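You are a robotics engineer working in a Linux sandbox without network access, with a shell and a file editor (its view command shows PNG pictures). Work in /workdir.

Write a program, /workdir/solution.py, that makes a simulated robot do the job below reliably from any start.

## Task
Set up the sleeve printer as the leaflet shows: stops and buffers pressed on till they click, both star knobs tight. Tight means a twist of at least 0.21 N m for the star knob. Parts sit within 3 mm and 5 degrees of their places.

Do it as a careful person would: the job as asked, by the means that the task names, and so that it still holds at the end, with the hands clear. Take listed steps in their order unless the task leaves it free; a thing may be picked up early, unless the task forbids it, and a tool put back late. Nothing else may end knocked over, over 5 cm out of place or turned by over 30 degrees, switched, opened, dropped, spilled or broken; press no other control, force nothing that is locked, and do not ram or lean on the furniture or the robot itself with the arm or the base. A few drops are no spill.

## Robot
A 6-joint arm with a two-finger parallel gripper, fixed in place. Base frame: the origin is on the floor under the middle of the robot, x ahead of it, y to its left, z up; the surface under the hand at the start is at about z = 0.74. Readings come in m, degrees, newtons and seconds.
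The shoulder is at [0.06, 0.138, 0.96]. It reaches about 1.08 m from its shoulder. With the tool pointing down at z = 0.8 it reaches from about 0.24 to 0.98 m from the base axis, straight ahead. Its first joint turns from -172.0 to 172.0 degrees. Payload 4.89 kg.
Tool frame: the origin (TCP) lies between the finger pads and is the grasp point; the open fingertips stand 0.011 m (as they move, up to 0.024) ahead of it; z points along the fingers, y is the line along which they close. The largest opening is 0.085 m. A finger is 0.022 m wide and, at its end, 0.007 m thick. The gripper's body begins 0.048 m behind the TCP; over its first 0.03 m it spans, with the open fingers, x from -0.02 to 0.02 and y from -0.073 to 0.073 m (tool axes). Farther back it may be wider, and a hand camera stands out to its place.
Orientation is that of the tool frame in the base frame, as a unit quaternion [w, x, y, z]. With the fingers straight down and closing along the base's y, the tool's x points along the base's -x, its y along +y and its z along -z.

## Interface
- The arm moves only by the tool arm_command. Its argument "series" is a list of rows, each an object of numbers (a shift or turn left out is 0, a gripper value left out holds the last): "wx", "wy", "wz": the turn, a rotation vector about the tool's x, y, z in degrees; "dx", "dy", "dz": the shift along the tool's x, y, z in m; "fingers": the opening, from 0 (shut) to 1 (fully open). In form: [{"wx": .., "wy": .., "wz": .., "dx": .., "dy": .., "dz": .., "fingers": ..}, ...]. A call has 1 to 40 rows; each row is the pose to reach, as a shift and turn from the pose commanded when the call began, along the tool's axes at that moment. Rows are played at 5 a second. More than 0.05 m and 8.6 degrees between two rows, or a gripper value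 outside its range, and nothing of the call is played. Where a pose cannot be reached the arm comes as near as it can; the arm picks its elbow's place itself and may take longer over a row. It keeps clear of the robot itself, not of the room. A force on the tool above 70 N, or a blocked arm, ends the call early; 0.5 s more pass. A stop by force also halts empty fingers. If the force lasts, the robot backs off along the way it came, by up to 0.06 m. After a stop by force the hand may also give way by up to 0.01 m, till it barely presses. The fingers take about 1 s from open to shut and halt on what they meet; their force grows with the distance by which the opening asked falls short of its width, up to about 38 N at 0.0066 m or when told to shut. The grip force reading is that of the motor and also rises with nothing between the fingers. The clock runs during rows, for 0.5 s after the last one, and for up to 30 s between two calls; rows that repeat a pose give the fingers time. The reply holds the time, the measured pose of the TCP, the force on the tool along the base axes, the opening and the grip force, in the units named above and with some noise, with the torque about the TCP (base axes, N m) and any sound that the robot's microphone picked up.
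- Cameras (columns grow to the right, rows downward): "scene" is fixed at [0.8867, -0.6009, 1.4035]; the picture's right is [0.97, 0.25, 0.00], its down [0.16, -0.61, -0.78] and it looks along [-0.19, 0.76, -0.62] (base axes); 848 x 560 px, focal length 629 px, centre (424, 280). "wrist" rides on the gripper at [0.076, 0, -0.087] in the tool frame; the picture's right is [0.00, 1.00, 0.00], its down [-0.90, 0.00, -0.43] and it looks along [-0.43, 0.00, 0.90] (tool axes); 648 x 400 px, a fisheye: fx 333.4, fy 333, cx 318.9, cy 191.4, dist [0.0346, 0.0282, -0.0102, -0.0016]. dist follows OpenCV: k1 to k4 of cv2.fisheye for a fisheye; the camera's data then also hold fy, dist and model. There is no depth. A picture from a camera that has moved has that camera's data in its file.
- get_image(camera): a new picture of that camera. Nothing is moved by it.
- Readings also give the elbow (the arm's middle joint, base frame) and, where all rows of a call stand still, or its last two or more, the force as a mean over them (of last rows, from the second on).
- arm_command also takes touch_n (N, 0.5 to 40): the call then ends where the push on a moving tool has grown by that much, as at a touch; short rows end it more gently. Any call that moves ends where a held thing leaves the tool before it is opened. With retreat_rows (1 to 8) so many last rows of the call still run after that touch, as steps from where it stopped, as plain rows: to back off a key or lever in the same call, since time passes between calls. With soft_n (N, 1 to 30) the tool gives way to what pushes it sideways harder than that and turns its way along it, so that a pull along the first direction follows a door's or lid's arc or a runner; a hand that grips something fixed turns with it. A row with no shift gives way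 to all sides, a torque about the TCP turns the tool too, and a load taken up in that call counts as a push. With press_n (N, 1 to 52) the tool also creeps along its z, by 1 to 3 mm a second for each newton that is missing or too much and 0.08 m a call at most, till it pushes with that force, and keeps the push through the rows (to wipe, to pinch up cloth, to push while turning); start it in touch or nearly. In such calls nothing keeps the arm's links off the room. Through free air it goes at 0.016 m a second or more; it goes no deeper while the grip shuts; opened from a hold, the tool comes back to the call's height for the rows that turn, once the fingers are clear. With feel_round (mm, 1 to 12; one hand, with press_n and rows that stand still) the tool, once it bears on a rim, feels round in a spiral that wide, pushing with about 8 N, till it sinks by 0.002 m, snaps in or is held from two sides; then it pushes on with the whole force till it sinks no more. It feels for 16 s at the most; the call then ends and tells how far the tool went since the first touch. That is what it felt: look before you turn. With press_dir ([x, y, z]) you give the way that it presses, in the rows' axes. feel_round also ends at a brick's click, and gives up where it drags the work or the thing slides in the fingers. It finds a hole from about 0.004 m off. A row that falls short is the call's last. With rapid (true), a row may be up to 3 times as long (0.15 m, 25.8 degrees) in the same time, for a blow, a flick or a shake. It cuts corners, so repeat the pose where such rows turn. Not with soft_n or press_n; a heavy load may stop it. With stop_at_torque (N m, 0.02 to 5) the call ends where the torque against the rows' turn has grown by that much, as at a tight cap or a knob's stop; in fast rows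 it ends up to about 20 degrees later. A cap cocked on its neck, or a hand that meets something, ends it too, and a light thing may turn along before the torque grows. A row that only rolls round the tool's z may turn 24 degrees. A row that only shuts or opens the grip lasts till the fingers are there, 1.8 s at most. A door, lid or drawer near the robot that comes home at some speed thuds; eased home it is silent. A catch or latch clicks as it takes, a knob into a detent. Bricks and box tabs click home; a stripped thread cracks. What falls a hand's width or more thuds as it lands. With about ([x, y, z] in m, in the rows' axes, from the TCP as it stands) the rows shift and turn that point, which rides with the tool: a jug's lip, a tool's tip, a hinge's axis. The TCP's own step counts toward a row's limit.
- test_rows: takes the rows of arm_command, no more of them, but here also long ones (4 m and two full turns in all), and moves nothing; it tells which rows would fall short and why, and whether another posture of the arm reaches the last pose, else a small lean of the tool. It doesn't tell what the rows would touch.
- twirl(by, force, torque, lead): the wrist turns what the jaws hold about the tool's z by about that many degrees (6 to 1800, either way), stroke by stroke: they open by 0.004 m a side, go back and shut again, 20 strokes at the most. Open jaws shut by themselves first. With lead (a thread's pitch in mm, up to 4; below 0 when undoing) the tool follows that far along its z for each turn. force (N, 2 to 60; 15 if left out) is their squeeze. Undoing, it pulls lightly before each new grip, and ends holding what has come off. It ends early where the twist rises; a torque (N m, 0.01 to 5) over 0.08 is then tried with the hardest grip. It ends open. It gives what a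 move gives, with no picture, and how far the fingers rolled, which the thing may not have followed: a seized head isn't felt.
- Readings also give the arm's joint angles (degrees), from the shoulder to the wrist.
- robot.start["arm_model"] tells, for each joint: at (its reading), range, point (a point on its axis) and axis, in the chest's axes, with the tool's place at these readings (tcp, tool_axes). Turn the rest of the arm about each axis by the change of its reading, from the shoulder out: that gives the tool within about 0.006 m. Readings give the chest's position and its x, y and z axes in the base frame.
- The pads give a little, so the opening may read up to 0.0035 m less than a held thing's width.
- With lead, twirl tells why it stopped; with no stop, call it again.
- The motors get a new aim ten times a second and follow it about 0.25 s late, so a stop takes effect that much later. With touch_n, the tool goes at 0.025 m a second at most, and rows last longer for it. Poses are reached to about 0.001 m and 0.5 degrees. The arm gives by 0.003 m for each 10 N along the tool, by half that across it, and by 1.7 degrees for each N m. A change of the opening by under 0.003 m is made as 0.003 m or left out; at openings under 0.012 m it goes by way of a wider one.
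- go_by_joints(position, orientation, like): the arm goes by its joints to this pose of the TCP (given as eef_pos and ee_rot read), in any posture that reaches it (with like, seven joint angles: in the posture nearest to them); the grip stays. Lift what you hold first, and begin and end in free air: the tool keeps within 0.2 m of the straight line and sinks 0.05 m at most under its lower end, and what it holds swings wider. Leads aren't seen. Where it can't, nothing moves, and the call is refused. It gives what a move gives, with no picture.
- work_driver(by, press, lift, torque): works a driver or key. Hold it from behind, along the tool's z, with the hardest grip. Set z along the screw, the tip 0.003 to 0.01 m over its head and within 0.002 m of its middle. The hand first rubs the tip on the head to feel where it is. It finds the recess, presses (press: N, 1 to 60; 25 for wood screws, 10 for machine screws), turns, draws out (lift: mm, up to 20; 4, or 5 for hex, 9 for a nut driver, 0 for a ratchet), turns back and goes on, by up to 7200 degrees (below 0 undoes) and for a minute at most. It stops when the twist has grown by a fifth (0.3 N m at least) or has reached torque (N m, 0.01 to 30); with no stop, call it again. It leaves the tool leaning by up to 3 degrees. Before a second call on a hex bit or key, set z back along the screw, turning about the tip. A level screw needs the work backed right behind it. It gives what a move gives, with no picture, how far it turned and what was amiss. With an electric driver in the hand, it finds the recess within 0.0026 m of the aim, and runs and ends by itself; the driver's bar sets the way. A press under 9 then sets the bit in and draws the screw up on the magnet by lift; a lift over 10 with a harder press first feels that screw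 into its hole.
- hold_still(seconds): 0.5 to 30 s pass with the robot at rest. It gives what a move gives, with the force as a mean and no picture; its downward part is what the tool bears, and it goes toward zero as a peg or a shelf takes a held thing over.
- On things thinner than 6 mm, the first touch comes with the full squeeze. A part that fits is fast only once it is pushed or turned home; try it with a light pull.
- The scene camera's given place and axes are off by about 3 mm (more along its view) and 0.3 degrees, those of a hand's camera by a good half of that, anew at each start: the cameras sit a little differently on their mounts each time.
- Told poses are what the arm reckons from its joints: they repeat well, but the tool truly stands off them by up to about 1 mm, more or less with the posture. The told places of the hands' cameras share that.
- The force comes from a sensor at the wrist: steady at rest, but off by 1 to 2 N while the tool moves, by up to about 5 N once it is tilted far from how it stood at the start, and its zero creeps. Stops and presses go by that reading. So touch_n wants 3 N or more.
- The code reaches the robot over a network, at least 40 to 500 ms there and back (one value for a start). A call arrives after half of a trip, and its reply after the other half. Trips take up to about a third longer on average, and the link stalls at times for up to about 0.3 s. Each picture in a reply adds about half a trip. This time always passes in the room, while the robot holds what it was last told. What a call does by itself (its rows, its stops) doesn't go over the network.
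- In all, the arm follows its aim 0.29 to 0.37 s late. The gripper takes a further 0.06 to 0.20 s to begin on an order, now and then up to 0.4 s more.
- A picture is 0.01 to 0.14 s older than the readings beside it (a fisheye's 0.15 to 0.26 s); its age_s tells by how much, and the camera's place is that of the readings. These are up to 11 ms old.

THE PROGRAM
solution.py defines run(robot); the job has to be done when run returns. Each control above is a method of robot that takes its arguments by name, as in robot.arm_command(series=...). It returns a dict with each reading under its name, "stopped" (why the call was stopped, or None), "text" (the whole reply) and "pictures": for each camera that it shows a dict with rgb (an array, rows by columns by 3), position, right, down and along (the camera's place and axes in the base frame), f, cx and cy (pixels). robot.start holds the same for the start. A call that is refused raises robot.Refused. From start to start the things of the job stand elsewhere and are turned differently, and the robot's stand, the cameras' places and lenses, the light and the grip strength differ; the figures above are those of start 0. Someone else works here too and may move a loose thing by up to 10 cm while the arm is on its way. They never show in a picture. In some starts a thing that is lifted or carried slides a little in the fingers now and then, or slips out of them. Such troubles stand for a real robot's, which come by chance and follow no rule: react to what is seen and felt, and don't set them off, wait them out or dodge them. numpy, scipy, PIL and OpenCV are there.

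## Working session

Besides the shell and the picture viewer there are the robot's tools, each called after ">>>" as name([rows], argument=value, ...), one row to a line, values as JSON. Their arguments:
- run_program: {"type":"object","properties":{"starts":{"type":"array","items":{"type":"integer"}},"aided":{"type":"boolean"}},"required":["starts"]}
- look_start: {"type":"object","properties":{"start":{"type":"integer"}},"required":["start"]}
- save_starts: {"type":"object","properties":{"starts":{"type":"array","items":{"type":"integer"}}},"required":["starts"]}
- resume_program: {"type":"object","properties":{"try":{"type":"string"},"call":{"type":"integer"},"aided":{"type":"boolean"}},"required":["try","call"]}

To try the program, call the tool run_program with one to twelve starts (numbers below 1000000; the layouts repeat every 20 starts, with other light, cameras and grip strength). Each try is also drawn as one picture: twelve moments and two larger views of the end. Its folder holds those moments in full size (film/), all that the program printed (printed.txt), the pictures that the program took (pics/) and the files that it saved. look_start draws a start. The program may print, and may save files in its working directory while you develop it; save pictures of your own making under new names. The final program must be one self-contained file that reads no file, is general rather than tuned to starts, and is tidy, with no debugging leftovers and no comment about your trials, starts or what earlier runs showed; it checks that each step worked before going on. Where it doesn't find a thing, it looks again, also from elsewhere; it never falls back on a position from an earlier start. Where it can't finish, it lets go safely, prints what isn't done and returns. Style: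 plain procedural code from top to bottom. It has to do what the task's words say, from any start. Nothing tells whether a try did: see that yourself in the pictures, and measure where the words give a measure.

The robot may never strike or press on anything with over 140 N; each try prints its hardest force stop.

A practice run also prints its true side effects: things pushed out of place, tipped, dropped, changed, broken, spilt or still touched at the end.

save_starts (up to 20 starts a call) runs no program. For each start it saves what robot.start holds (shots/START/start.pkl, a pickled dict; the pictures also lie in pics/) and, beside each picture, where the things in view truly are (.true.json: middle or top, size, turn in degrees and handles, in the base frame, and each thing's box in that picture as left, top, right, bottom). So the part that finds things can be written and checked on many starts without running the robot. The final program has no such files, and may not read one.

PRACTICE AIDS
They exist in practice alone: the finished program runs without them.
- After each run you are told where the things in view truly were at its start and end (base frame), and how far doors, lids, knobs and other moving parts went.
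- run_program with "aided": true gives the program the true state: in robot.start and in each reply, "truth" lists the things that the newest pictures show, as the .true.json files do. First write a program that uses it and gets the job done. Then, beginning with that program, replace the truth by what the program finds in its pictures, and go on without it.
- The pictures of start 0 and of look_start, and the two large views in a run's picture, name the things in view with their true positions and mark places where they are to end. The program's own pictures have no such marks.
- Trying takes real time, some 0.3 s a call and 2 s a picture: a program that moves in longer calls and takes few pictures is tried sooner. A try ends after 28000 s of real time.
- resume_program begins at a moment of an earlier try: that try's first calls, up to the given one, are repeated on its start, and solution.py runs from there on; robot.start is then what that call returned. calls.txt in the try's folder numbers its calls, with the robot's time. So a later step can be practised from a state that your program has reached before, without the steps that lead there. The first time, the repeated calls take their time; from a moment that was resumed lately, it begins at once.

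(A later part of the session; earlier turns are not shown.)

```bash
cd /workdir && cat src/80_handling.py src/90_job.py
```

```text
# ---------------------------------------------------------------- handling parts

# For each kind: how far above its seat it is lined up, and how far above its seat it comes
# to rest before it is pressed or screwed home.
ENTRIES = {"bed": (22, 0), "stop": (34, 1.5), "buffer": (34, 1.5), "screen": (56, 0), "plate": (35, 0),
           "knob": (26, 7.5), "pack": (19, 0), "squeegee": (31, 0)}


def up_along_pads(tool):
    return unit(UP - tool[:3, 1] * tool[2, 1])


def downward():
    return (-UP @ state["tool"][:3, :3]).tolist()


def reach_for(part, tool, opening):
    """Brings the open fingers round a part. Tells whether it was still there and nothing was in the way."""
    up = up_along_pads(tool)
    above = moved(tool, up * 40)
    if not (travel(above, opening) and settle_at(above, tolerance=0.6)):
        return False
    seen = fit(part, [take_picture()], (2, 2, 0, 0, 0, 2), (5, 3, 1.5))
    if seen["share"] < 0.4 or norm(middle_of(seen) - middle_of(part)) > 2.5:
        return False
    shift_by(-up * ((state["tool"] - tool)[:3, 3] @ up), 3, touch_n=5)
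    return (state["tool"] - tool)[:3, 3] @ up < 2.5


def seen_in_hand(part, picture, frame, freedom, reaches=(4, 2, 1.5)):
    """Fits the held part; its freedom is given along the pads, across them and upward.
    Gives the share of its edges that fit and its place in the hand."""
    across, up = state["tool"][:3, 1], up_along_pads(state["tool"])
    axes = np.column_stack([np.cross(across, up), across, up])
    seen = fit({**part, "pose": frame}, [picture], freedom, reaches, axes=axes, others=others_than(part))
    return seen["share"], inv(state["tool"]) @ seen["pose"]


def pick(part, plan):
    """Grips a part as planned. Tells whether it is held."""
    part["pose"], width = plan["source"], plan["width"]
    tool = plan["source"] @ plan["hold"]
    if not reach_for(part, tool, plan["opening"]):
        return False
    command([pose()] * 5, width - 3 if part["kind"] == "pack" else 0)
    if not width - 4.5 < state["opening"] < width + 2:
        set_opening(plan["opening"])
        return False
    # The pads centre the part and square it up; the rest stays as it was measured.
    off = inv(state["tool"]) @ tool
    part["pose"] = state["tool"] @ pose(off[:3, 3] * [1, 0, 1], turn_of(off) * [0, 1, 0]) @ inv(plan["hold"])
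    part.update({"in hand": inv(state["tool"]) @ part["pose"], "width": width, "gripped at": state["opening"],
                 "first seen": seen_in_hand(part, take_picture(), part["pose"], (1, 0.5, 1, 0.3, 1, 0.3))})
    part["first in hand"] = part["in hand"]
    state.update(load=part, things=others_than(part))
    return not shift_by(UP * 30, 5)["stopped"]


def holding():
    return state["load"] is not None and -2.2 < state["opening"] - state["load"]["gripped at"] < 3.5


def follow_slide(part):
    """Looks whether the held part has sunk or swung between the pads, and notes where it now is."""
    picture, up = take_picture(), up_along_pads(state["tool"])
    former, first = part["first seen"]
    fits = []
    for drop in range(0, 13, 3):
        start = moved(state["tool"] @ first, -up * drop)
        share, now = seen_in_hand(part, picture, start, (0, 0.5, 3, 0, 0, 0))
        fits.append((share - drop / 100, share, now))
        if is_large(part["kind"]):
            share, now = seen_in_hand(part, picture, start, (1, 0.5, 3, 0, 3, 0), (10, 5, 3, 1.5))
            fits.append((share - drop / 100 - 0.07, share, now))
    _, share, now = max(fits, key=lambda one: one[0])
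    slide = now @ inv(first)
    slide[1, 3] = 0
    if share > 0.55 * former and turned(state["tool"], (now - first)[:3, 3]) @ up < 1:
        part["in hand"] = slide @ part["first in hand"]


def height_over(target):
    return (state["tool"] @ state["load"]["in hand"])[2, 3] - target[2, 3]


def line_up(part, target, height):
    """Brings the held part to a height over the target. Tells whether it is there, truly held."""
    turn_tolerance = min(1.0, 25 / SHAPES[part["kind"]]["size"][0])
    for _ in range(3):
        aimed = part["in hand"]
        tool = moved(target, UP * height) @ inv(aimed)
        near = norm((tool - state["tool"])[:3, 3]) < 20 and norm(turn_of(tool @ inv(state["tool"]))) < 12
        there = follow([tool]) if near else travel(tool)
        if not (there and holding() and settle_at(tool, aimed[:3, 3], 0.25, turn_tolerance)):
            return False
        follow_slide(part)
        before, now = state["tool"] @ aimed, state["tool"] @ part["in hand"]
        if norm((now - before)[:2, 3]) < 0.4 and norm(turn_of(now @ inv(before))) < 0.5:
            return True
        if best_of(target[None], inv(part["in hand"]), part["width"], part)[1] is None:
            return False
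    return False


def let_go(part, frame):
    """Opens the fingers as far as there is room, and lists the part at this pose."""
    opening = best_of(frame[None], inv(part["in hand"]), part["width"], part)[2]
    set_opening(opening or part["width"] + 6)
    part["pose"] = frame
    state.update(load=None, things=others_than(part) + [part])
    shift_by(UP * 30, 6)


def insert(part, seat):
    """Lowers the held part onto its seat and lets go. Tells whether it went on."""
    entry, rest = ENTRIES[part["kind"]]
    if not line_up(part, seat, entry):
        return False
    shift_by(-UP * (height_over(seat) - rest + 3), 2, touch_n=5)
    if holding() and height_over(seat) > rest + 3.5:
        command([pose()] * 5, press_n=9, feel_round=3, press_dir=downward())
    if not holding() or height_over(seat) > rest + 5:
        return False
    let_go(part, moved(seat, UP * rest * (part["kind"] == "knob")))
    return True


def put_down(part, rest):
    """Sets the held part down at a resting pose and lets go."""
    tool = moved(rest, UP * (31 if part["kind"] == "squeegee" else 14)) @ inv(part["in hand"])
    if holding() and travel(tool):
        settle_at(tool, part["in hand"][:3, 3], 0.5)
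        shift_by(-UP * (height_over(rest) + 1.5), 2, touch_n=4)
    let_go(part, moved(rest, UP * holding() * max(0, height_over(rest) - 3)))


def put_aside(part, source):
    """Gets rid of a part that would not go on, so that it can be gripped anew."""
    rests = upright_rests(part)
    rest = best_of(rests, inv(part["in hand"]), part["width"], part)[1] if len(rests) else None
    put_down(part, source if rest is None else rest)


def drag(part):
    """Slides a part that the fingers cannot get round to a roomier place."""
    tool, shift = plan_drag(part) or (None, None)
    if tool is not None and travel(moved(tool, UP * 10), 0):
        state["misses"].append(tool)
        shift_by(-UP * 16, 2, touch_n=4)
        shift_by(shift, 4, press_n=16 if part["kind"] == "screen" else 6, press_dir=downward())
        shift_by(UP * 20, 5)
        part["pose"] = moved(part["pose"], shift)


def move(part, seat):
    """Takes a part to its seat, or else to a place from which it can go there with the next grip."""
    kind = part["kind"]
    off_base = ground_under(middle_of(part)[None], things_of("base"))[0] == state["table"]
    if off_base and tilt_of(part["pose"]) < 15:
        state["homes"][kind] = part["pose"]
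    direct = (tilt_of(part["pose"]) < 25 or kind == "squeegee") and plan_move(part, alike_poses(seat, kind))
    plan = direct or next(filter(None, (plan_move(part, rests) for rests in stages_of(part))), None)
    if not plan:
        drag(part)
    elif not pick(part, plan):
        state["misses"].append(plan["source"] @ plan["hold"])
        if state["load"]:
            put_down(part, plan["source"])
    elif not direct:
        put_down(part, plan["target"])
    elif not insert(part, plan["target"]):
        state["misses"].append(plan["target"] @ plan["hold"])
        put_aside(part, plan["source"])


def press_home(plug, seat):
    """Presses on a plug with the shut fingertips until it clicks. Tells whether it did."""
    hold = pose(UP * (SHAPES[plug["kind"]]["size"][2] + finger_reach(0) + 3), (0, 180, 0))
    tools = alike_poses(seat, plug["kind"]) @ hold
    costs = crowding(slack_at(tools, 0, solids_of(others_than(plug))))
    costs += [abs(roll_of(tool)) / 50 for tool in tools]
    above = moved(tools[costs.argmin()], UP * 6)
    if travel(above, 0) and settle_at(above, tolerance=0.6, turn_tolerance=2):
        shift_by(-UP * 11, 2, touch_n=5)
        for force in (20, 35, 52, 52):
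            if state["clicks"] == 0:
                command([pose()] * 15, press_n=force)
        shift_by(UP * 15, 5)
    return state["clicks"] > 0


def tighten(knob, seat):
    """Screws a knob down on its stud. Tells whether the twist rose to well over what is asked."""
    hold = pose(UP * (11.5 + finger_reach(30.6)), (0, 180, 0))
    upright = frame_of(np.r_[seat[:2, 3], knob["pose"][2, 3]], knob["pose"][:3, 0], UP)
    _, frame, opening = best_of(alike_poses(upright, "knob"), hold, 30.6, knob)
    if frame is None or not reach_for(knob, frame @ hold, opening):
        return False
    for _ in range(5):
        reply = note(state["robot"].twirl(by=1800, lead=1.25, torque=0.36))
        if reply["stopped"]:
            break
    shift_by(UP * 30, 6)
    knob["pose"] = frame_of(seat[:3, 3], state["tool"][:3, 0], UP)
    return "twist" in str(reply["stopped"])


# ---------------------------------------------------------------- the job

# The leaflet's steps: each part's kind and its seat in the base's frame.
STEPS = ([("bed", (0, 38, DECK))] + [("stop", (*pin, DECK)) for pin in STOP_PINS]
         + [("buffer", (*pin, DECK)) for pin in BUFFER_PINS] + [("screen", (0, 38, HINGE_TOP))]
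         + [("plate", (*stud, HINGE_TOP + 22)) for stud in STUDS]
         + [("knob", (*stud, HINGE_TOP + 31)) for stud in STUDS]
         + [("pack", (*CRADLE, DECK)), ("squeegee", (*SLOT, DECK + 2.2))])


def sits_on(part, seat, rest=0.0):
    """Whether a part is on its seat, at most so far above it."""
    model = SHAPES[part["kind"]]
    x, y, z = placed(inv(seat), middle_of(part)) - UP * model["size"][2] / 2
    turn = min(angle_between(frame[:3, 0], part["pose"][:3, 0]) for frame in alike_poses(seat, part["kind"]))
    square = max(turn, tilt_of(part["pose"])) < 3.5 if model["alike"] >= 180 else tilt_of(part["pose"]) < 8
    return square and np.hypot(x, y) < 2.4 and -2.5 < z < rest + 2


def locate(kind, seat):
    """The loose part of this kind that is nearest to the seat, freshly measured."""
    for _ in range(4):
        fallen = {"kind": kind, "pose": moved(seat, UP * ENTRIES[kind][1])}
        if missing(kind) and measure(fallen, 1.35):
            state["things"].append(fallen)
        loose = [part for part in things_of(kind) if "seat" not in part]
        part = min(loose, key=lambda part: norm(middle_of(part) - seat[:3, 3]), default=None)
        if part and measure(part) and (not state["stale"] or sits_on(part, seat, ENTRIES[kind][1])):
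            return part
        survey()
    raise Unfinished(f"no loose {kind} was found")


def install(kind, place):
    """Carries out one step and checks it."""
    state["clicks"], state["misses"], tight = 0, [], False
    for _ in range(12):
        seat = state["base"]["pose"] @ pose(place)
        part = locate(kind, seat)
        if not sits_on(part, seat, ENTRIES[kind][1]):
            state["clicks"], tight = 0, False
            move(part, seat)
        elif kind == "knob" and not (tight and sits_on(part, seat)):
            tight = tighten(part, seat)
        elif kind not in PLUGS or state["clicks"] or press_home(part, seat):
            part["seat"] = place
            return
    raise Unfinished(f"the {kind} would not go on")


def begin(robot):
    state.clear()
    state.update(robot=robot, things=[], load=None, homes={}, clicks=0, surveys=-1, stale=False, table=TABLE,
                 chance=np.random.default_rng(0))
    note(robot.start)
    state["mount"] = inv(state["tool"]) @ told_camera(robot.start["pictures"]["wrist"])
    state["grey"] = None


def run(robot):
    begin(robot)
    steps = list(STEPS)
    try:
        survey(find_base())
        while steps:
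            install(*steps[0])
            steps.pop(0)
        print("The printer is set up.")
    except (Unfinished, robot.Refused) as trouble:
        print(f"Stopped because {trouble}. Not done:", ", ".join(kind for kind, _ in steps))
        if state["load"]:
            put_aside(state["load"], state["load"]["pose"])
    rise()
    if in_reach(moved(state["tool"], UP * 80)):
        shift_by(UP * 80)
```

```bash
cd /workdir && ls runs/022_start122 && grep -n "install ====" runs/022_start122/log.txt | head -30; cat dev/drop.py; cat dev/trace.py
```

```text
calls.txt
film
film.png
log.txt
meta.pkl
pics
printed.txt
solution.py
24: 114   290 install ======== bed done 
56: 258   622 install ======== stop done (24s)
75: 358   862 install ======== stop done (23s)
91: 407   983 install ======== stop done 
112: 502  1200 install ======== buffer done (11s)
128: 552  1322 install ======== buffer done 
152: 659  1577 install ======== screen done (10s)
177: 769  1819 install ======== plate done (17s)
189: 813  1916 install ======== plate done 
229: 974  2452 install ======== knob done (13s)
249:1028  2744 install ======== knob done 
273:1143  3011 install ======== pack done (18s)
289:1215  3173 install ======== squeegee done (9s)

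# ---- dev: let parts fall on purpose, to try out the recovery
_command=command; DROP={}
def command(changes,opening=None,**o):
    L=state['load']
    if L and not DROP:
        DROP['rng']=np.random.default_rng(int(abs(state['mount'][0,3])*1e4)); DROP['kinds']=list(DROP_KINDS)
    if L and L['kind'] in DROP['kinds'] and 'first seen' in L and opening is None and 'touch_n' not in o and 'press_n' not in o and holding():
        g=DROP['rng']; L.setdefault('at',int(g.choice([0,1,1,2,2,2,3]))); L['calls']=L.get('calls',-1)+1
        if L['calls']>=L['at']:
            DROP['kinds'].remove(L['kind']); k=int(g.integers(len(changes)//2 if L['at']<2 else 0,len(changes)))
            rows=[row_of(c,L['width']+10 if i>=k else None) for i,c in enumerate((list(changes)+[changes[-1]]*3)[:k+3])]
            note(state['robot'].arm_command(series=rows)); log('DROP',L['kind'],L['at'],k,len(changes),pp(inv(state['base']['pose'])@state['tool']))
            _command([pose()]*3,L['width']+10); r=_command([pose()]*3,0); return dict(r,stopped='dropped')
    return _command(changes,opening,**o)
_let2=let_go
def let_go(part,frame):
    part.pop('at',0); part.pop('calls',0); return _let2(part,frame)
_inst=install
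def install(kind,place):
    try: _inst(kind,place)
    except Unfinished as e:
        log('GAVE UP',e); print('gave up',e)
        if kind in('bed','screen'): raise
        for p in things_of(kind):
            if 'seat' not in p and len([q for q in things_of(kind) if 'seat' not in q])==1: p['seat']=0
DROP_KINDS=['bed','stop','buffer','screen','plate','knob','pack','squeegee','squeegee']


# ---- dev trace (not in the final program)
import pickle, time, traceback
np.set_printoptions(suppress=True, precision=1, linewidth=200)
NAMES = {'printer base':'base','printing bed':'bed','orange screen':'screen','clamp plate':'plate','small squeegee':'squeegee','blank sleeve pack':'pack','register stop':'stop','rubber buffer':'buffer','star knob':'knob','press parts board':'board'}
DEV=dict(n=0,t=0,truth=[],meta=[],label='',depth=0,log=open('log.txt','w'),reply=None)
def pp(T): return f"{T[:3,3].round(1)}{turn_of(T).round(1)}"
def log(*a): print(f"{DEV['n']:4d} {DEV['t']:5.0f}",' '*DEV['depth']+' '.join(map(str,a)),file=DEV['log'],flush=True)
def snap(t): return {k:v for k,v in t.items() if k in('kind','pose','in hand','first in hand','seat','first seen')}
class Proxy:
    def __init__(s,r): s.r=r; s.start=r.start; s.Refused=r.Refused
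    def __getattr__(s,name):
        def call(**k):
            r=getattr(s.r,name)(**k); DEV['n']+=1; DEV['t']=r.get('t',DEV['t'])
            if name=='get_image':
                DEV['truth']=r.get('truth',[]); raw=r['pictures'][k['camera']]
                DEV['meta'].append(dict(n=DEV['n'],camera=k['camera'],label=DEV['label'],tool=state['tool'],opening=state['opening'],mount=state['mount'],grey=state['grey'],table=state['table'],lens={a:b for a,b in raw.items() if a!='rgb'},things=[snap(t) for t in state['things']],load=state['load'] and snap(state['load']),truth=DEV['truth']))
            else:
                DEV['reply']=r
                extra=[l for l in r['text'].split('\n') if not l.startswith(('t:','eef_pos','joint','elbow','chest','ee_rot','wrist_torque','width','grip_force','force','mean force','truth'))]
                if r['stopped'] or 'heard' in r['text'] or name!='arm_command' or 'press_n' in k:
                    log('  >',name,{a:b for a,b in k.items() if a not in('series','press_dir')},'z',r['eef_pos'][2],'F',r['force'],'T',r['wrist_torque'],'w',r['width'],' | '.join(e for e in extra if not e.startswith('stops so'))[:260])
            return r
        return call
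def vs_truth(part,frame=None):
    p=dict(part,pose=part['pose'] if frame is None else frame); m=middle_of(p)
    c=[t for t in DEV['truth'] if NAMES.get(t['name'])==part['kind']]
    if not c: return ''
    t=min(c,key=lambda t:norm(np.array(t['centre'])*1000-m)); a=SHAPES[part['kind']]['alike']
    dy=(np.degrees(np.arctan2(p['pose'][1,0],p['pose'][0,0]))-t['yaw']+a/2)%a-a/2
    return f"err {m-np.array(t['centre'])*1000}"+(f" yaw {dy:.1f}" if a>15 else '')+f" tilt {tilt_of(p['pose']):.1f}/{t['tilt']}"
def wrap(name,after,label=False):
    f=globals()[name]
    def g(*a,**k):
        old=DEV['label']; n0=DEV['n']; t0=time.process_time()
        if label: DEV['label']=name+' '+(a[0]['kind'] if a and isinstance(a[0],dict) else '')
        DEV['depth']+=1
        try: r=f(*a,**k)
        finally: DEV['depth']-=1; DEV['label']=old
        s=after(r,DEV['n']-n0,*a,**k)
        if s: log(name,s,f"({time.process_time()-t0:.0f}s)" if time.process_time()-t0>6 else '')
        return r
    globals()[name]=g
def in_base(T): return pp(inv(state['base']['pose'])@T)
def _plan(r,n,part,targets):
    if not r: return 'none'
    G=r['hold']; lean=lambda F:angle_between((F@G)[:3,2],-UP)
    return f"tip {placed(G,UP*finger_reach(r['width']))} w {r['width']} open {r['opening']} lean {lean(r['source']):.0f}/{lean(r['target']):.0f} roll {roll_of(r['source']@G):.0f}/{roll_of(r['target']@G):.0f} to {placed(inv(state['base']['pose']),r['target'][:3,3])}"
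wrap('calibrate',lambda r,n,b,p:f"{r:.2f} {len(p)} mount {pp(state['mount'])} base {pp(b['pose'])}")
wrap('survey',lambda r,n,*a:f"missing {[k for k in NUMBERS if missing(k)]}",True)
wrap('find_base',lambda r,n:'',True)
wrap('refitted',lambda r,n,p,v,afresh=None:(afresh is not None or not r['credible']) and f"{'' if afresh is not None else '  other '}{p['kind']} views {len(v)} ok {r['credible']} sup {support(r):.2f} share {r['share']:.2f} n {r['count']} col {r['colour']:.2f} moved {norm(middle_of(r)-middle_of(p)):.1f}")
wrap('measure',lambda r,n,p,least=0:f"{p['kind']} {r} {middle_of(p)} tilt {tilt_of(p['pose']):.1f} {vs_truth(p)}"+(' STALE' if state['stale'] else ''),True)
wrap('plan_move',_plan)
wrap('travel',lambda r,n,g,o=None:not r and f"FAILED goal {pp(g)} at {pp(state['tool'])}")
wrap('settle_at',lambda r,n,*a,**k:(not r or n>8) and f"{r} after {n}")
wrap('reach_for',lambda r,n,p,t,o:not r and f"FAILED {pp(inv(t)@state['tool'])} {vs_truth(p)}",True)
wrap('pick',lambda r,n,p,pl:f"{r} w {state['opening']:.1f} F {DEV['reply']['force']} "+(f"off {pp(p['in hand']@pl['hold'])} first {p['first seen'][0]:.2f}" if state['load'] else ''),True)
wrap('follow_slide',lambda r,n,p:'',True)
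_fs=follow_slide
def follow_slide(p):
    a=p['in hand']; _fs(p); r=True; d=p['in hand']@inv(a); sh=(p['in hand']-a)[:3,3]
    log('slide' if norm(sh)<1.5 and norm(turn_of(d))<.5 and r else 'SLIDE',p['kind'],r,sh,f"{turn_of(d)[1]:.1f}",vs_truth(p,state['tool']@p['in hand'])); return r
wrap('let_go',lambda r,n,p,f:'')
_let=let_go
def let_go(part,frame):
    log('let_go at',pp(inv(frame)@state['tool']@part['in hand']),'F',DEV['reply']['force']); return _let(part,frame)
wrap('insert',lambda r,n,p,s:str(r)+('' if r else ' '+pp(inv(s)@state['tool']@p['in hand'])))
wrap('put_down',lambda r,n,p,s:'done')
wrap('press_home',lambda r,n,p,s:str(r))
wrap('tighten',lambda r,n,p,s:str(r),True)
wrap('sits_on',lambda r,n,p,s,rest=0:norm(p['pose'][:3,3]-s[:3,3])<15 and f"{r} {pp(inv(s)@p['pose'])}")
wrap('install',lambda r,n,k,p:f"======== {k} done")
_run=run
def run(robot):
    t0=time.time()
    try: _run(Proxy(robot))
    except Exception: log(traceback.format_exc()); print('CRASH',traceback.format_exc()[-300:])
    finally:
        log('end; real',round(time.time()-t0),'cpu',round(time.process_time())); pickle.dump(DEV['meta'],open('meta.pkl','wb'))
```

```bash
cd /workdir && cat src/20_shapes.py src/60_looking.py
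```

```text
# ---------------------------------------------------------------- shapes

# The least and the greatest tone of each colour: log(red / green), log(blue / green) and
# log(green), all against the grey of the table.
COLOURS = {
    None: [(9, 9, 9), (9, 9, 9)],
    "mint": [(-0.15, -0.1, -0.6), (-0.05, 0.1, 1)],
    "blue": [(-0.9, 0.3, -3), (-0.14, 1.3, 1)],
    "black": [(-0.1, 0, -4), (0.08, 0.3, -0.5)],
    "hole": [(-0.3, -1, -4), (0.6, 0.4, -0.4)],
    "cream": [(-0.02, -0.08, 0.25), (0.07, 0.08, 1)],
    "lit cream": [(-0.02, -0.08, 0.42), (0.07, 0.08, 1.2)],
    "steel": [(-0.04, -0.1, -0.3), (0.05, 0.2, 1)],
    "white": [(-0.07, 0.07, 0.4), (0.04, 0.25, 1)],
    "paper": [(-0.05, -0.05, 0.25), (0.08, 0.2, 1)],
    "orange": [(0.28, -1, -0.7), (0.5, -0.35, 0.5)],
    "blade": [(0.43, -3, -1), (0.9, -0.78, 0.7)],
    "mesh": [(0.14, -3, -1), (0.8, -0.8, 0.7)],
    "pine": [(0.17, -0.8, -0.6), (0.4, -0.33, 0.6)],
    "ply": [(0.1, -0.34, -0.6), (0.2, -0.13, 0.5)],
    "brown": [(0.1, -0.35, -2), (0.3, 0, -0.4)],
}
TONES = np.array(list(COLOURS.values()), np.float32)


def rectangle(length, width, x=0.0, y=0.0):
    return np.array([[-1, -1], [1, -1], [1, 1], [-1, 1]]) * [length / 2, width / 2] + [x, y]


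def circle(radius, x=0.0, y=0.0, lobes=0.0, corners=24):
    angle = np.arange(corners) * 2 * np.pi / corners
    radii = radius + lobes * np.cos(6 * angle)
    return np.column_stack([x + radii * np.cos(angle), y + radii * np.sin(angle)])


def edge(start, end, left_face, right_face, sharp, colour, spacing):
    """Rows of: point, direction, the normals of both faces, sharpness and colour."""
    start, end = np.array(start, float), np.array(end, float)
    count = max(1, round(norm(end - start) / spacing))
    return [np.r_[start + (end - start) * (i + 0.5) / count, unit(end - start),
                  left_face, right_face, sharp, list(COLOURS).index(colour)] for i in range(count)]


def prism(outline, bottom, top, spacing, colour=None):
    """The edges of an upright body; an outline that runs clockwise makes an opening."""
    rows = []
    for before, a, b in zip(np.roll(outline, 1, 0), outline, np.roll(outline, -1, 0)):
        side, last = (unit(np.cross(np.r_[d, 0], UP)) for d in (b - a, a - before))
        rows += edge([*a, top], [*b, top], UP, side, True, colour, spacing)
        rows += edge([*b, bottom], [*a, bottom], -UP, side, True, colour, spacing)
        rows += edge([*a, bottom], [*a, top], last, side, side @ last < 0.1, colour, spacing)
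    return rows


def mark(outline, height, colour=None, spacing=9.0, facing=1):
    """The edges of a hole or a patch in a face that looks up, or down if facing is -1."""
    outline = outline[::facing]
    return [row for a, b in zip(outline, np.roll(outline, -1, 0))
            for row in edge([*a, height], [*b, height], facing * UP, 0 * UP, False, colour, spacing)]


def block(length, width, bottom, top, x=0.0, y=0.0, radius=0.0):
    """A solid for clearances: its pose, its half sizes and the radius of its upright corners."""
    return pose([x, y, (bottom + top) / 2]), np.array([length, width, top - bottom]) / 2, radius


def rod(radius, bottom, top, x=0.0, y=0.0):
    return block(2 * radius, 2 * radius, bottom, top, x, y, radius)


def shape(size, cue, edges, solids=None, rests=(0,), alike=180, cues_at=((0, 0),)):
    """A kind of thing. The cue is the colour, width and height of the patch that gives it away,
    rests are the tilts at which it may lie, and it is the same after a turn by alike."""
    return {"size": np.array(size, float), "cue": cue, "edges": np.array(edges), "rests": rests,
            "solids": solids or [block(*size[:2], 0, size[2])], "alike": alike, "cues_at": cues_at}


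def plug(height, colour, rim_colour):
    edges = prism(circle(9), 0, height, 4, rim_colour)
    return shape((18, 18, height), (colour, 18, 11), edges, [rod(9, 0, height)], (0, 90, 45), 15)


def slot_walls(x, y, bottom):
    return [block(99.7, 11.7, bottom, bottom + 22.5, x, y + 9.65 * side) for side in (-1, 1)]


TABLE = 740.0
SHOULDER = np.array([60.0, 0.0, 960.0])
DECK = 27.4
FURNITURE = ("base", "leaflet", "board")
PLUGS = ("stop", "buffer")
NUMBERS = {"leaflet": 1, "base": 1, "screen": 1, "bed": 1, "pack": 1, "squeegee": 1, "board": 1,
           "stop": 3, "buffer": 2, "knob": 2, "plate": 2}
STOP_PINS = [(-141.5, 38), (-70, -0.5), (70, -0.5)]
BUFFER_PINS = [(-125, -24.5), (125, -24.5)]
BED_PINS = [(-123, 38), (123, 38)]
STUDS = [(-90, 100.5), (90, 100.5)]
CRADLE = (-52, -94)
SLOT = (120, -94)
RACK = (-55, 120)
PIN_TOP = DECK + 10
HINGE_TOP = DECK + 19.6
STUD_TOP = DECK + 65.5
HOLDER_TOP = DECK + 22.5

DISCS = np.array([row for pins, colour in ((STOP_PINS, "blue"), (BUFFER_PINS, "hole"))
                  for pin in pins for row in mark(circle(8.4, *pin), DECK, colour)])

SHAPES = {
    "base": shape(
        (350, 280, DECK), ("blue", 14, DECK),
        prism(rectangle(350, 280), 0, DECK - 0.6, 16, "pine") + list(DISCS)
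        + prism(rectangle(99.7, 31, *SLOT), DECK, HOLDER_TOP, 10, "brown")
        + mark(rectangle(91.5, 7.6, *SLOT), HOLDER_TOP),
        [block(350, 280, 0, DECK), *slot_walls(*SLOT, DECK),
         block(226, 46, DECK, HINGE_TOP, 0, 108), block(266, 18, DECK, DECK + 24, 0, 129)]
        + [block(4, 55, DECK, DECK + 7.4, CRADLE[0] + 114.5 * side, CRADLE[1]) for side in (-1, 1)]
        + [block(78, 4, DECK, DECK + 7.4, CRADLE[0] + 75 * end, CRADLE[1] + 25.5 * side)
           for end in (-1, 1) for side in (-1, 1)]
        + [rod(4, HINGE_TOP, STUD_TOP, *stud) for stud in STUDS]
        + [rod(2.5, DECK, PIN_TOP, *pin) for pin in STOP_PINS + BUFFER_PINS + BED_PINS],
        alike=360, cues_at=STOP_PINS),
    "board": shape(
        (245, 310, 6), ("ply", 245, 6),
        prism(rectangle(245, 310), 0, 6, 12, "ply")
        + prism(rectangle(99.7, 31, *RACK), 6, 28.5, 8, "brown"),
        [block(245, 310, 0, 6), *slot_walls(*RACK, 6)], alike=360),
    "leaflet": shape(
        (420, 306, 2), ("paper", 250, 135), mark(rectangle(420, 306), 2, "paper", 12),
        [block(420, 306, -60, 2)], (60,), 360),
    "bed": shape(
        (262, 56, 18), ("mint", 120, 18),
        prism(rectangle(262, 56), 0, 18, 8, "mint")
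        + [row for x in (-123, 123) for row in mark(circle(3.4, x, corners=16), 18, "hole")]),
    "stop": plug(19, "blue", "blue"),
    "buffer": plug(20, "black", "hole"),
    "screen": shape(
        (300, 150, 22), ("mesh", 120, 2),
        prism(rectangle(300, 150), 0, 22, 12, "pine") + prism(rectangle(250, 100)[::-1], 1, 22, 12)
        + mark(rectangle(250, 100), 22, "mesh", 14)
        + [row for x in (-90, 90) for row in mark(circle(4.65, x, 62.5), 22, "hole")],
        [block(300, 150, 0, 1)] + [block(300, 25, 0, 22, 0, y) for y in (-62.5, 62.5)]
        + [block(25, 150, 0, 22, x) for x in (-137.5, 137.5)], alike=360),
    "plate": shape(
        (44, 24, 9), ("hole", 9.5, 9),
        prism(rectangle(44, 24), 0, 9, 4, "steel") + mark(circle(4.75), 9, "hole"), rests=(0, 90)),
    "knob": shape(
        (34, 30.6, 24), ("lit cream", 30, 20),
        prism(circle(15.2, lobes=1.8, corners=36), 10, 24, 7, "cream")
        + prism(circle(9), 0, 10, 5, "cream") + mark(circle(4, corners=12), 0, facing=-1),
        [rod(9, 0, 10), rod(15.2, 10, 24)], (0, 90, 65, 180), 60),
    "pack": shape(
        (222, 44, 20), ("white", 120, 20),
        prism(rectangle(222, 44), 0, 20, 8, "white") + mark(rectangle(30, 44), 20, "pine")),
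    "squeegee": shape(
        (90, 17, 78), ("orange", 40, 55),
        prism(rectangle(88.5, 15.8), 22.5, 77.3, 6, "orange") + prism(rectangle(90, 6), 0, 22, 12, "blade"),
        [block(90, 17, 22, 78), block(90, 6, 0, 22)], (0, 90)),
}


def is_large(kind):
    return SHAPES[kind]["size"][0] > 200


def finger_reach(opening):
    """How far the fingertips stand ahead of the TCP; they swing forward as they shut."""
    return np.sqrt(57.5 ** 2 - (opening / 2 - 5.7) ** 2) - 33


def hand_solids(opening):
    tip, gap = finger_reach(opening), opening / 2
    solids = [rod(42, -260, -62), block(38, 32, -120, -82, 81), block(25, 36, -125, -80, -52.5)]
    for side in (-1, 1):
        solids += [block(width, depth, tip - root, tip - end, 0, side * (gap + depth / 2))
                   for width, depth, root, end in
                   [(22, 7.5, 38, 0), (16, 13.5, 45, 5.5), (30, 22, 60, 38), (36, 31, 62, 44)]]
        solids.append(block(39, 60 + gap / 6, -90, tip - 60, 0, side * (35 + gap / 12)))
    return solids


def solids_of(things):
    return [(thing["pose"] @ frame, half, radius) for thing in things
            for frame, half, radius in SHAPES[thing["kind"]]["solids"]]


def distance_to(solids, points, limit=30.0):
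    """The distance of each point from the nearest solid: below 0 inside, at most the limit."""
    flat = points.reshape(-1, 3)
    nearest = np.full(len(flat), limit)
    low, high = flat.min(axis=0) - limit, flat.max(axis=0) + limit
    for frame, half, radius in solids:
        extent = np.abs(frame[:3, :3]) @ half
        if np.all(frame[:3, 3] + extent > low) and np.all(frame[:3, 3] - extent < high):
            x, y, z = np.abs(frame[:3, :3].T @ (flat - frame[:3, 3]).T) - half[:, None]
            near = np.flatnonzero((x < limit) & (y < limit) & (z < limit))
            x, y = x[near] + radius, y[near] + radius
            side = np.hypot(np.maximum(x, 0), np.maximum(y, 0)) + np.minimum(np.maximum(x, y), 0) - radius
            nearest[near] = np.minimum(nearest[near], np.maximum(side, z[near]))
    return nearest.reshape(points.shape[:-1])


def surface_of(solids, spacing):
    """Points spread over the solids' faces and edges."""
    points = []
    for frame, half, radius in solids:
        grid = np.array(list(itertools.product(
            *(np.linspace(-h, h, int(np.ceil(2 * h / spacing)) + 1) for h in half))))
        grid = grid[np.any(np.abs(grid) > half - 1e-6, axis=1)]
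        core = np.clip(grid[:, :2], radius - half[:2], half[:2] - radius)
        beyond = grid[:, :2] - core
        grid[:, :2] = core + unit(beyond) * np.abs(beyond).max(axis=1, keepdims=True)
        points.append(placed(frame, grid))
    return np.concatenate(points)


def ground_under(points, things, least=20):
    """The height under each point: of the table, or of the highest flat-lying solid of this least width."""
    heights = np.full(points.shape[:-1], state["table"])
    for frame, half, _ in solids_of(things):
        if tilt_of(frame) < 8 and 2 * min(half[:2]) > least:
            over = np.all(np.abs((points[..., :2] - frame[:2, 3]) @ frame[:2, :2]) < half[:2], axis=-1)
            heights[over] = np.maximum(heights[over], frame[2, 3] + half[2])
    return heights


def middle_of(thing):
    return placed(thing["pose"], UP * SHAPES[thing["kind"]]["size"][2] / 2)


def others_than(thing):
    return [other for other in state["things"] if other is not thing]


# ---------------------------------------------------------------- looking

def view_of(target, azimuth, distance, lean=0.0):
    """The tool's pose from which the wrist camera sees the target in the middle of its picture.
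    The camera stands toward the azimuth from the target; a lean brings it lower."""
    tool = frame_of((0, 0, 0), heading(azimuth), -UP) @ pose(turn=(0, -lean, 0))
    return moved(tool, target - placed(tool @ state["mount"], UP * distance))


def pictures_from(tools):
    """Takes a picture from each of the poses that the arm can reach with room to spare."""
    solids = solids_of(state["things"])
    usable = [tool for tool in filter(in_reach, tools)
              if slack_at(tool[None], FULL_OPENING, solids).min() > 5]
    return [take_picture() for tool in usable if travel(tool, FULL_OPENING)]


def look_around(spot, distance, count, things=()):
    """Pictures of a spot from directions well apart, in which these things don't hide it."""
    choices = list(itertools.product(range(0, 360, 20), (0, 15, -15, 30, -35, -55)))
    tools = np.array([view_of(spot, azimuth, distance, lean) for azimuth, lean in choices])
    rolls = np.array([roll_of(tool) for tool in tools])
    costs = np.abs(choices)[:, 1] / 15 + np.abs(rolls) / 150
    costs += 100 * (slack_at(tools, FULL_OPENING, solids_of(state["things"])).min(axis=1) <= 5)
    for i, tool in enumerate(tools):
        costs[i] += 100 * (not in_reach(tool))
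        costs[i] += 10 * hidden({"tool": tool, "opening": FULL_OPENING}, spot[None], things)[0]
    sights = unit((tools @ state["mount"])[:, :3, 3] - spot)
    chosen = []
    for _ in range(count):
        chosen.append(costs.argmin())
        costs += 10 * np.maximum(0, 1 - norm(sights - sights[chosen[-1]], axis=1) / 0.75)
    order = np.sign(rolls[chosen].mean() - roll_of(state["tool"])) or 1
    return pictures_from(tools[sorted(set(chosen), key=lambda i: order * rolls[i])])


def calibrate(base, pictures):
    """Fits the wrist camera's mount and the base's pose together to the five coloured discs."""
    found = []
    for picture in pictures:
        alone = fit(base, [picture], (5, 5, 5, 0, 0, 1), (8, 4, 2), DISCS)
        found.append(find_edges(picture, DISCS, alone["pose"], others_than(base) + [alone], 1.5))
    mount = state["mount"]

    def errors(change):
        state["mount"] = mount @ pose(change[:3], change[3:6])
        frame = moved(base["pose"], change[6:9], change[9:])
        return np.concatenate([misfit(picture, points, normals, frame)
                               for picture, (points, normals, _) in zip(pictures, found)] + [change * 0.02])

    change = np.zeros(12)
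    for scale in (4, 0.4):
        change = least_squares(errors, change, loss="cauchy", f_scale=scale).x
    base["pose"] = moved(base["pose"], change[6:9], change[9:])
    state["table"] = base["pose"][2, 3]
    return np.median(np.abs(errors(change)[:-12]))


def calibration_pictures(base):
    middle = placed(base["pose"], UP * DECK)
    inward = np.degrees(np.arctan2(*(SHOULDER - middle)[1::-1]))
    views = [(-135, 0), (-135, -35), (-45, 20), (-45, -30), (45, 20), (45, -30), (135, 0), (135, -35)]
    targets = placed(base["pose"], [(60 * (-1) ** (i % 3), 0, DECK) for i in range(len(views))])
    return pictures_from([view_of(target, inward + azimuth, 260, lean)
                          for target, (azimuth, lean) in zip(targets, views)])


def sweep(variant):
    """Pictures of the whole table from above; each variant takes them from other places."""
    side, out = heading(120 * variant)[:2] * (variant > 0)
    spots = [(azimuth, SHOULDER + heading(azimuth) * (720 - 1.5 * azimuth + 70 * out))
             for azimuth in np.arange(-22, 91, 14) + 5 * side]
    if state["tool"][1, 3] > 300:
        spots.reverse()
    return pictures_from([view_of(np.r_[spot[:2], state["table"]], azimuth - 90, 440, -20)
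                          for azimuth, spot in spots])


def find_leaflet():
    if missing("leaflet"):
        find("leaflet", [take_picture("scene")])


def find_base():
    """Finds the leaflet and the base, and calibrates the wrist camera. Gives the pictures taken."""
    for variant in range(4):
        find_leaflet()
        pictures = sweep(variant)
        find_leaflet()
        state["grey"] = grey_in(pictures)
        find("base", pictures)
        for base in things_of("base"):
            close = calibration_pictures(base)
            calibrate(base, close)
            if calibrate(base, close + pictures) < 0.6:
                state["base"] = base
                return pictures + close
            state["things"] = others_than(base)
    raise Unfinished("the printer's base was not found")


def survey(pictures=None):
    """Lists anew all the parts that lie loose, and looks closer where one is missing."""
    state.update(surveys=state["surveys"] + 1, stale=False)
    if pictures is None:
        pictures = sweep(state["surveys"]) + look_around(middle_of(state["base"]), 330, 2)
    state["things"] = [thing for thing in state["things"] if thing["kind"] in FURNITURE or "seat" in thing]
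    for kind in ("screen", "bed", "pack", "squeegee", "board"):
        guesses = find(kind, pictures)
    for board in (things_of("board") + guesses)[:1]:
        pictures += look_around(middle_of(board), 330, 3, things_of("leaflet"))
    doubtful = {kind: find(kind, pictures) for kind in NUMBERS if kind != "leaflet"}
    known = solids_of(thing for thing in state["things"] if thing["kind"] != "leaflet")
    for kind, guesses in doubtful.items():
        for guess in guesses[:3]:
            near = distance_to(known, middle_of(guess)[None], 200)[0] < 200
            if near and missing(kind) and gap_below(guess) > -8:
                pictures += look_around(middle_of(guess), 300, 2, state["things"])
                again = find(kind, pictures)
                state["things"] += [thing for thing in again[:1] if missing(kind) and credible(thing, 1.1)]
    lost = [kind for kind in NUMBERS if kind not in FURNITURE and missing(kind)]
    for spot in odd_spots(pictures)[:4] if lost else []:
        close = look_around(spot + UP * 12, 260, 3, state["things"]) if any(map(missing, lost)) else []
        for kind in filter(missing, lost):
            thing = identify(kind, spot + UP * SHAPES[kind]["cue"][2], close + pictures)
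            state["things"] += [thing] if thing and credible(thing) else []


def levelled(part):
    """A small part set flat on its ground if it is nearly so; a round one is spun so that its y is level."""
    frame, model = part["pose"], SHAPES[part["kind"]]
    underside = placed(frame, surface_of(model["solids"][:1], 8) * [0.9, 0.9, 0])
    grounds = ground_under(underside, others_than(part))
    grounded = np.ptp(grounds) < 1 and abs(frame[2, 3] - grounds[0]) < 2
    if model["size"][0] < 50 and tilt_of(frame) < 5 and grounded:
        return frame_of(middle_of(part) - UP * model["size"][2] / 2, np.cross(frame[:3, 1], UP), UP)
    if model["alike"] < 60 and 1 < tilt_of(frame) < 179:
        return frame_of(frame[:3, 3], UP, frame[:3, 2])
    return frame


def refitted(part, views, afresh=False):
    """The part fitted to the views; afresh, it is also tried in its other ways of lying."""
    kind, things = part["kind"], state["things"]
    state["things"] = others_than(part)
    guesses = [judged({"kind": kind, "pose": home_in(kind, part["pose"][None], views, 3)}, views)]
    if afresh and not (credible(guesses[0]) and tilt_of(guesses[0]["pose"]) < 5):
        guesses += filter(None, [identify(kind, middle_of(part), [view[0] for view in views])])
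    best = max(guesses, key=lambda guess: guess["score"])
    best["credible"] = credible(best, 0.9) and norm(middle_of(best) - middle_of(part)) < 25
    best["pose"] = levelled(best)
    state["things"] = things
    return best


def hole_end_down(plug, pictures):
    """The plug's pose, turned end for end if its hole shows at the other end."""
    frame, middle = plug["pose"], middle_of(plug)
    if 45 < tilt_of(frame) < 135:
        azimuth = np.degrees(np.arctan2(frame[1, 2], frame[0, 2]))
        pictures = pictures + pictures_from([view_of(middle, azimuth + turn, 220, 22) for turn in (0, 180)])
    ends = [frame, moved(frame, turn=frame[:3, 1] * 180, about=middle)]
    signs = [0.0, 0.0]
    for (i, end), picture in itertools.product(enumerate(ends), pictures):
        facing = -end[:3, 2] @ unit(camera_of(picture)[:3, 3] - middle)
        rings = [placed(end, np.c_[circle(radius), np.zeros(24)]) for radius in (1.5, 5.5)]
        if facing > 0.35 and not hidden(picture, rings[1][::3] - end[:3, 2], others_than(plug)).any():
            tones = np.log(sampled(picture["smooth"], pixels(picture, np.array(rings))).sum(-1) + 20)
            hole, face = np.abs(tones - np.median(tones[1])).mean(axis=1)
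            signs[i] += facing ** 2 * (hole - 1.5 * face - 0.02)
    return ends[int(signs[1] > signs[0] + 0.01)]


def measure(part, least=0.9):
    """Fits a part to new pictures from close by. Tells whether it still is where it was.
    The parts around it are refitted too, and the list is marked stale if one of them has gone."""
    size = SHAPES[part["kind"]]["size"]
    views = prepared(look_around(middle_of(part), 220 + size[0] / 4, 3, others_than(part)))
    seen = refitted(part, views, afresh=size[0] < 50) if len(views) > 1 else {"credible": False}
    if not seen["credible"] or support(seen) < least:
        return False
    keeps_end = part["kind"] not in PLUGS or seen["pose"][:3, 2] @ part["pose"][:3, 2] > 0
    part["pose"] = seen["pose"] @ (pose() if keeps_end else pose(UP * size[2], (0, 180, 0)))
    if part["kind"] in PLUGS:
        part["pose"] = hole_end_down(part, [view[0] for view in views])
    for other in others_than(part):
        middle = middle_of(other)[None]
        near = [(picture, tones, mask) for picture, tones, mask in views
                if norm(camera_of(picture)[:3, 3] - middle) < 320
                and sampled(mask, pixels(picture, middle)[None]) > 0.9
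                and not hidden(picture, middle, others_than(other))[0]]
        if len(near) > 1 and other["kind"] not in FURNITURE and "seat" not in other:
            seen = refitted(other, near)
            if seen["credible"] and support(seen) > 1.2:
                other["pose"] = seen["pose"]
            elif support(seen) < 0.8 and seen["count"] > 30:
                state["stale"] = True
    return True
```

```bash
cd /workdir && sed -n 152,250p runs/022_start122/log.txt | sed -E 's/ +/ /g' | cut -c1-190
```

```text
 659 1577 install ======== screen done (10s)
 672 1603 refitted plate views 3 ok True sup 1.72 share 0.85 n 235 col 0.76 moved 0.9 
 672 1603 measure plate True [ 816.5 -152.6 749.9] tilt 0.0 err [ 0.5 -0.6 -0.1] yaw -0.0 tilt 0.0/0 
 672 1603 plan_move tip [0. 0. 1.5] w 24 open 36 lean 0/0 roll 22/49 to [-90. 100.5 69. ] 
 681 1625 pick True w 24.0 F [0.2, 0.3, -1.2] off [-0.2 -0. 0.7][-0. -0. 0.] first 0.85 
 683 1630 DROP plate 2 8 19 [ 19.7 64.4 142.8][ 1.4 180. -0.1]
 685 1633 travel FAILED goal [647.9 173.8 870. ][ -68.9 -166.3 0.1] at [701.5 71. 882.6][ 70. 165.8 -0.2] 
 685 1633 insert False [110.7 -34.8 47.4][-0. -0. -0.8] 
 685 1633 let_go at [-241.6 238.6 110.9][ -0.1 -0.1 -15.8] F [0.4, 0.2, 0.1]
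 687 1638 put_down done 
 701 1666 refitted plate views 3 ok True sup 1.75 share 0.87 n 235 col 0.77 moved 0.5 
 701 1666 refitted other plate views 3 ok False sup 0.12 share 0.42 n 222 col 0.00 moved 6.4 
 701 1666 measure plate True [ 875. -207. 750.3] tilt 0.0 err [ 1. -0. 0.3] yaw -0.1 tilt 0.0/0 STALE 
 735 1740 survey missing [] (12s)
 743 1761 refitted plate views 3 ok True sup 1.70 share 0.89 n 235 col 0.58 moved 0.5 
 743 1761 measure plate True [733.7 6. 793.8] tilt 0.0 err [0.7 0. 0.8] yaw -0.4 tilt 0.0/0 
 743 1761 plan_move tip [-10.3 0. 1.5] w 24 open 36 lean 0/0 roll 36/50 to [-90. 100.5 69. ] 
 751 1780 pick True w 24.0 F [-0.2, 0.5, -0.9] off [-0.4 0. 0.1][0. 0.1 0. ] first 0.95 
 757 1790 slide plate True [-0. -0. -0.1] 0.0 err [0.1 0.7 0.8] yaw -0.0 tilt 0.1/0
 758 1794 > arm_command {'touch_n': 5} z 0.8356 F [0.5, 0.5, 1.2] T [-0.06, 0.05, -0.01] w 0.024 stopped in row 20: the force on the tool changed by as much as was asked; the commanded pose 
 758 1794 let_go at [0.5 0.3 1.2][-0. 0.1 0. ] F [0.5, 0.5, 1.2]
 760 1799 insert True 
 769 1819 refitted plate views 3 ok True sup 1.16 share 0.70 n 222 col 0.38 moved 1.1 
 769 1819 measure plate True [648.5 173.7 814.2] tilt 0.0 err [0.5 0.7 0.2] yaw -0.2 tilt 0.0/0 
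 769 1819 sits_on True [0.3 0.4 1. ][ 0.1 -0.1 179.9] 
 769 1819 install ======== plate done (17s)
 782 1846 refitted plate views 3 ok True sup 1.76 share 0.88 n 235 col 0.76 moved 0.4 
 782 1846 measure plate True [ 875.1 -207.1 750.2] tilt 0.0 err [ 1.1 -0.1 0.2] yaw -0.2 tilt 0.0/0 
 782 1846 plan_move tip [0. 0. 1.5] w 24 open 36 lean 0/0 roll 20/38 to [ 90. 100.5 69. ] 
 792 1870 pick True w 24.0 F [0.4, 0.7, -1.2] off [ 0.4 -0. -0.2][-0. -0. -0.] first 0.78 
 801 1886 slide plate True [ 0. -0. -0.3] -0.0 err [ 0.5 0.4 -0.2] yaw -0.4 tilt 0.3/0
 802 1891 > arm_command {'touch_n': 5} z 0.8347 F [-0.1, 1.0, 0.7] T [-0.11, -0.02, 0.0] w 0.024 stopped in row 21: the force on the tool changed by as much as was asked; the commanded pose 
 802 1891 let_go at [ 0.1 -0.3 0.7][-0.2 0. -0.3] F [-0.1, 1.0, 0.7]
 804 1895 insert True 
 813 1916 refitted plate views 3 ok True sup 1.25 share 0.75 n 222 col 0.39 moved 0.6 
 813 1916 measure plate True [775.2 45.8 813.7] tilt 0.0 err [ 0.2 -0.2 -0.3] yaw -1.2 tilt 0.0/0 
 813 1916 sits_on True [ 0.3 -0.3 0.4][ 0.1 0. -1.1] 
 813 1916 install ======== plate done 
 826 1941 refitted knob views 3 ok True sup 1.81 share 0.88 n 160 col 0.70 moved 0.4 
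 826 1941 measure knob True [ 855.1 -118.8 757.9] tilt 0.0 err [ 0.1 0.2 -0.1] yaw 0.1 tilt 0.0/0 
 826 1941 plan_move tip [0. 0. 9.] w 30.6 open 42.6 lean 0/0 roll 70/-11 to [-90. 100.5 78. ] 
 834 1960 pick True w 28.5 F [-0.2, 0.1, -1.3] off [-0.8 -0. 0.3][-0. 0.2 -0. ] first 0.83 
 836 1966 DROP knob 2 14 18 [ 27.8 79.3 147.9][-37.3 176. 0. ]
 838 1969 travel FAILED goal [647.3 173.5 876.7][-23.4 178.3 -0.1] at [716.3 75. 887.3][ -33.1 -176.9 0.2] 
 838 1969 insert False [ 40.9 -113.4 36.5][ 0. 0.2 -36.2] 
 838 1969 let_go at [-240. 251.9 108.9][-0.1 0.2 8.8] F [-0.1, 0.5, -0.9]
 840 1974 put_down done 
 854 2003 refitted knob views 3 ok True sup 1.67 share 0.85 n 162 col 0.70 moved 0.3 
 854 2003 refitted other knob views 3 ok False sup -0.15 share 0.40 n 161 col 0.00 moved 6.2 
 854 2003 measure knob True [ 891.6 -155.6 758.2] tilt 0.0 err [0.6 0.4 0.2] yaw -0.1 tilt 0.0/0 STALE 
 888 2072 survey missing [] (7s)
 896 2092 refitted knob views 3 ok True sup 1.21 share 0.65 n 243 col 0.48 moved 0.4 
 896 2092 measure knob True [718.2 21.6 803.6] tilt 92.6 err [ 0.2 -0.4 0.6] yaw 6.7 tilt 92.6/90 
 896 2092 plan_move tip [0. 0. 9.] w 34 open 46 lean 48/45 roll -53/19 to [265.5 -93.5 5.2] 
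 905 2120 pick True w 33.3 F [-1.3, -0.3, -2.1] off [ 0.6 -0. 0.2][-0. -0.3 0. ] first 0.78 
 914 2145 > arm_command {'touch_n': 4} z 0.7721 F [-0.6, 2.6, 1.1] T [-0.29, -0.08, 0.05] w 0.0333 stopped in row 10: the force on the tool changed by as much as was asked; the commanded pos
 914 2145 let_go at [-0. -0. 1.5][-0.1 -0.2 0.2] F [-0.6, 2.6, 1.1]
 916 2149 put_down done 
 931 2183 refitted knob views 3 ok True sup 1.78 share 0.86 n 158 col 0.73 moved 0.9 
 931 2183 measure knob True [ 761.8 -214.9 758.3] tilt 0.0 err [0.8 0.1 0.3] yaw -0.2 tilt 0.0/0 
 931 2183 plan_move tip [0. 0. 9.] w 30.6 open 42.6 lean 0/0 roll 3/49 to [-90. 100.5 78. ] 
 940 2205 pick True w 28.5 F [-0.5, 0.6, -0.7] off [-0.8 0. 0.2][ 0. -0. -0.] first 0.86 
 946 2217 slide knob True [-0. 0. -0.] -0.0 err [ 0.1 -0.3 0.7] yaw -0.0 tilt 0.3/0
 947 2220 > arm_command {'touch_n': 5} z 0.8594 F [0.3, 0.7, 0.5] T [-0.06, 0.08, -0.02] w 0.0285 stopped in row 11: the force on the tool changed by as much as was asked; the commanded pose
 947 2220 let_go at [-0.1 0. 1.3][-0.1 -0.1 0. ] F [0.3, 0.7, 0.5]
 949 2224 insert True 
 957 2243 refitted knob views 3 ok True sup 1.52 share 0.85 n 161 col 0.70 moved 0.9 
 957 2243 measure knob True [647.7 173.8 838.1] tilt 1.4 err [ 0.7 -0.2 0.1] yaw 0.1 tilt 1.4/0 
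 957 2243 sits_on True [-0.6 -0.1 8.3][0.3 1.4 0.1] 
 962 2323 > twirl {'by': 1800, 'lead': 1.25, 'torque': 0.36} z 0.8595 F [0.6, 0.3, -0.3] T [-0.01, 0.12, -0.01] w 0.044 fingers rolled: 1000.0 | strokes: 7
 963 2390 > twirl {'by': 1800, 'lead': 1.25, 'torque': 0.36} z 0.8575 F [0.5, 0.9, 0.0] T [-0.12, 0.09, -0.01] w 0.0435 fingers rolled: 900.0 | strokes: 6
 964 2428 > twirl {'by': 1800, 'lead': 1.25, 'torque': 0.36} z 0.8564 F [1.3, 0.2, -0.7] T [-0.02, 0.21, -0.02] w 0.0429 fingers rolled: 276.0 | strokes: 4 | stopped: the twist at the wrist 
 965 2430 tighten True 
 974 2452 refitted knob views 3 ok True sup 1.65 share 0.90 n 158 col 0.69 moved 0.6 
 974 2452 measure knob True [647.8 173.9 830.3] tilt 0.0 err [ 0.8 -0.1 0.3] yaw -0.4 tilt 0.0/0 
 974 2452 sits_on True [-0.3 0. 0.5][ -0. 0.1 -140.4] 
 974 2452 sits_on True [-0.3 0. 0.5][ -0. 0.1 -140.4] 
 974 2452 install ======== knob done (13s)
 985 2475 refitted knob views 3 ok True sup 1.71 share 0.88 n 162 col 0.75 moved 1.4 
 985 2475 measure knob True [ 891.5 -155.6 757.7] tilt 0.0 err [ 0.5 0.4 -0.3] yaw -0.6 tilt 0.0/0 
 985 2475 plan_move tip [0. 0. 9.] w 30.6 open 42.6 lean 0/0 roll -42/-22 to [ 90. 100.5 78. ] 
 994 2499 pick True w 28.5 F [0.6, 0.3, -0.9] off [0.4 0. 0.3][-0. -0.1 0. ] first 0.74 
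 999 2508 slide knob True [ 0. -0. -0.1] -0.0 err [ 0.2 0.4 -0.5] yaw -0.1 tilt 0.1/0
1000 2511 > arm_command {'touch_n': 5} z 0.8588 F [-0.5, -0.1, -0.1] T [0.03, 0.03, 0.0] w 0.0285 stopped in row 12: the force on the tool changed by as much as was asked; the commanded pose
1000 2511 let_go at [-0.5 0.2 0.5][-0. 0.1 -0. ] F [-0.5, -0.1, -0.1]
1002 2515 insert True 
1011 2537 refitted knob views 3 ok True sup 1.50 share 0.83 n 161 col 0.77 moved 0.6 
1011 2537 measure knob True [775. 46.5 837.9] tilt 1.5 err [ 0. 0.5 -0.1] yaw -0.0 tilt 1.5/0 
1011 2537 sits_on True [-0.6 0.2 8. ][ 1.4 0.8 60. ] 
1016 2618 > twirl {'by': 1800, 'lead': 1.25, 'torque': 0.36} z 0.8588 F [0.4, 0.5, 0.0] T [-0.07, 0.09, 0.0] w 0.0435 fingers rolled: 1070.0 | strokes: 7
1017 2684 > twirl {'by': 1800, 'lead': 1.25, 'torque': 0.36} z 0.8571 F [0.4, 0.3, -0.6] T [-0.03, 0.09, -0.02] w 0.0435 fingers rolled: 900.0 | strokes: 6
1018 2720 > twirl {'by': 1800, 'lead': 1.25, 'torque': 0.36} z 0.8572 F [0.2, 0.3, -0.3] T [-0.03, 0.06, -0.01] w 0.044 fingers rolled: 199.0 | strokes: 4 | stopped: the twist at the wrist r
1019 2722 tighten True 
1028 2744 refitted knob views 3 ok True sup 1.54 share 0.85 n 157 col 0.73 moved 0.5 
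1028 2744 measure knob True [775.2 46.3 830.4] tilt 0.0 err [0.2 0.3 0.4] yaw -0.3 tilt 0.0/0 
1028 2744 sits_on True [-0. -0.1 0.5][ -0. 0.1 -139.2] 
1028 2744 sits_on True [-0. -0.1 0.5][ -0. 0.1 -139.2] 
1028 2744 install ======== knob done 
1040 2769 refitted pack views 3 ok True sup 1.57 share 0.96 n 364 col 0.43 moved 0.3 
```

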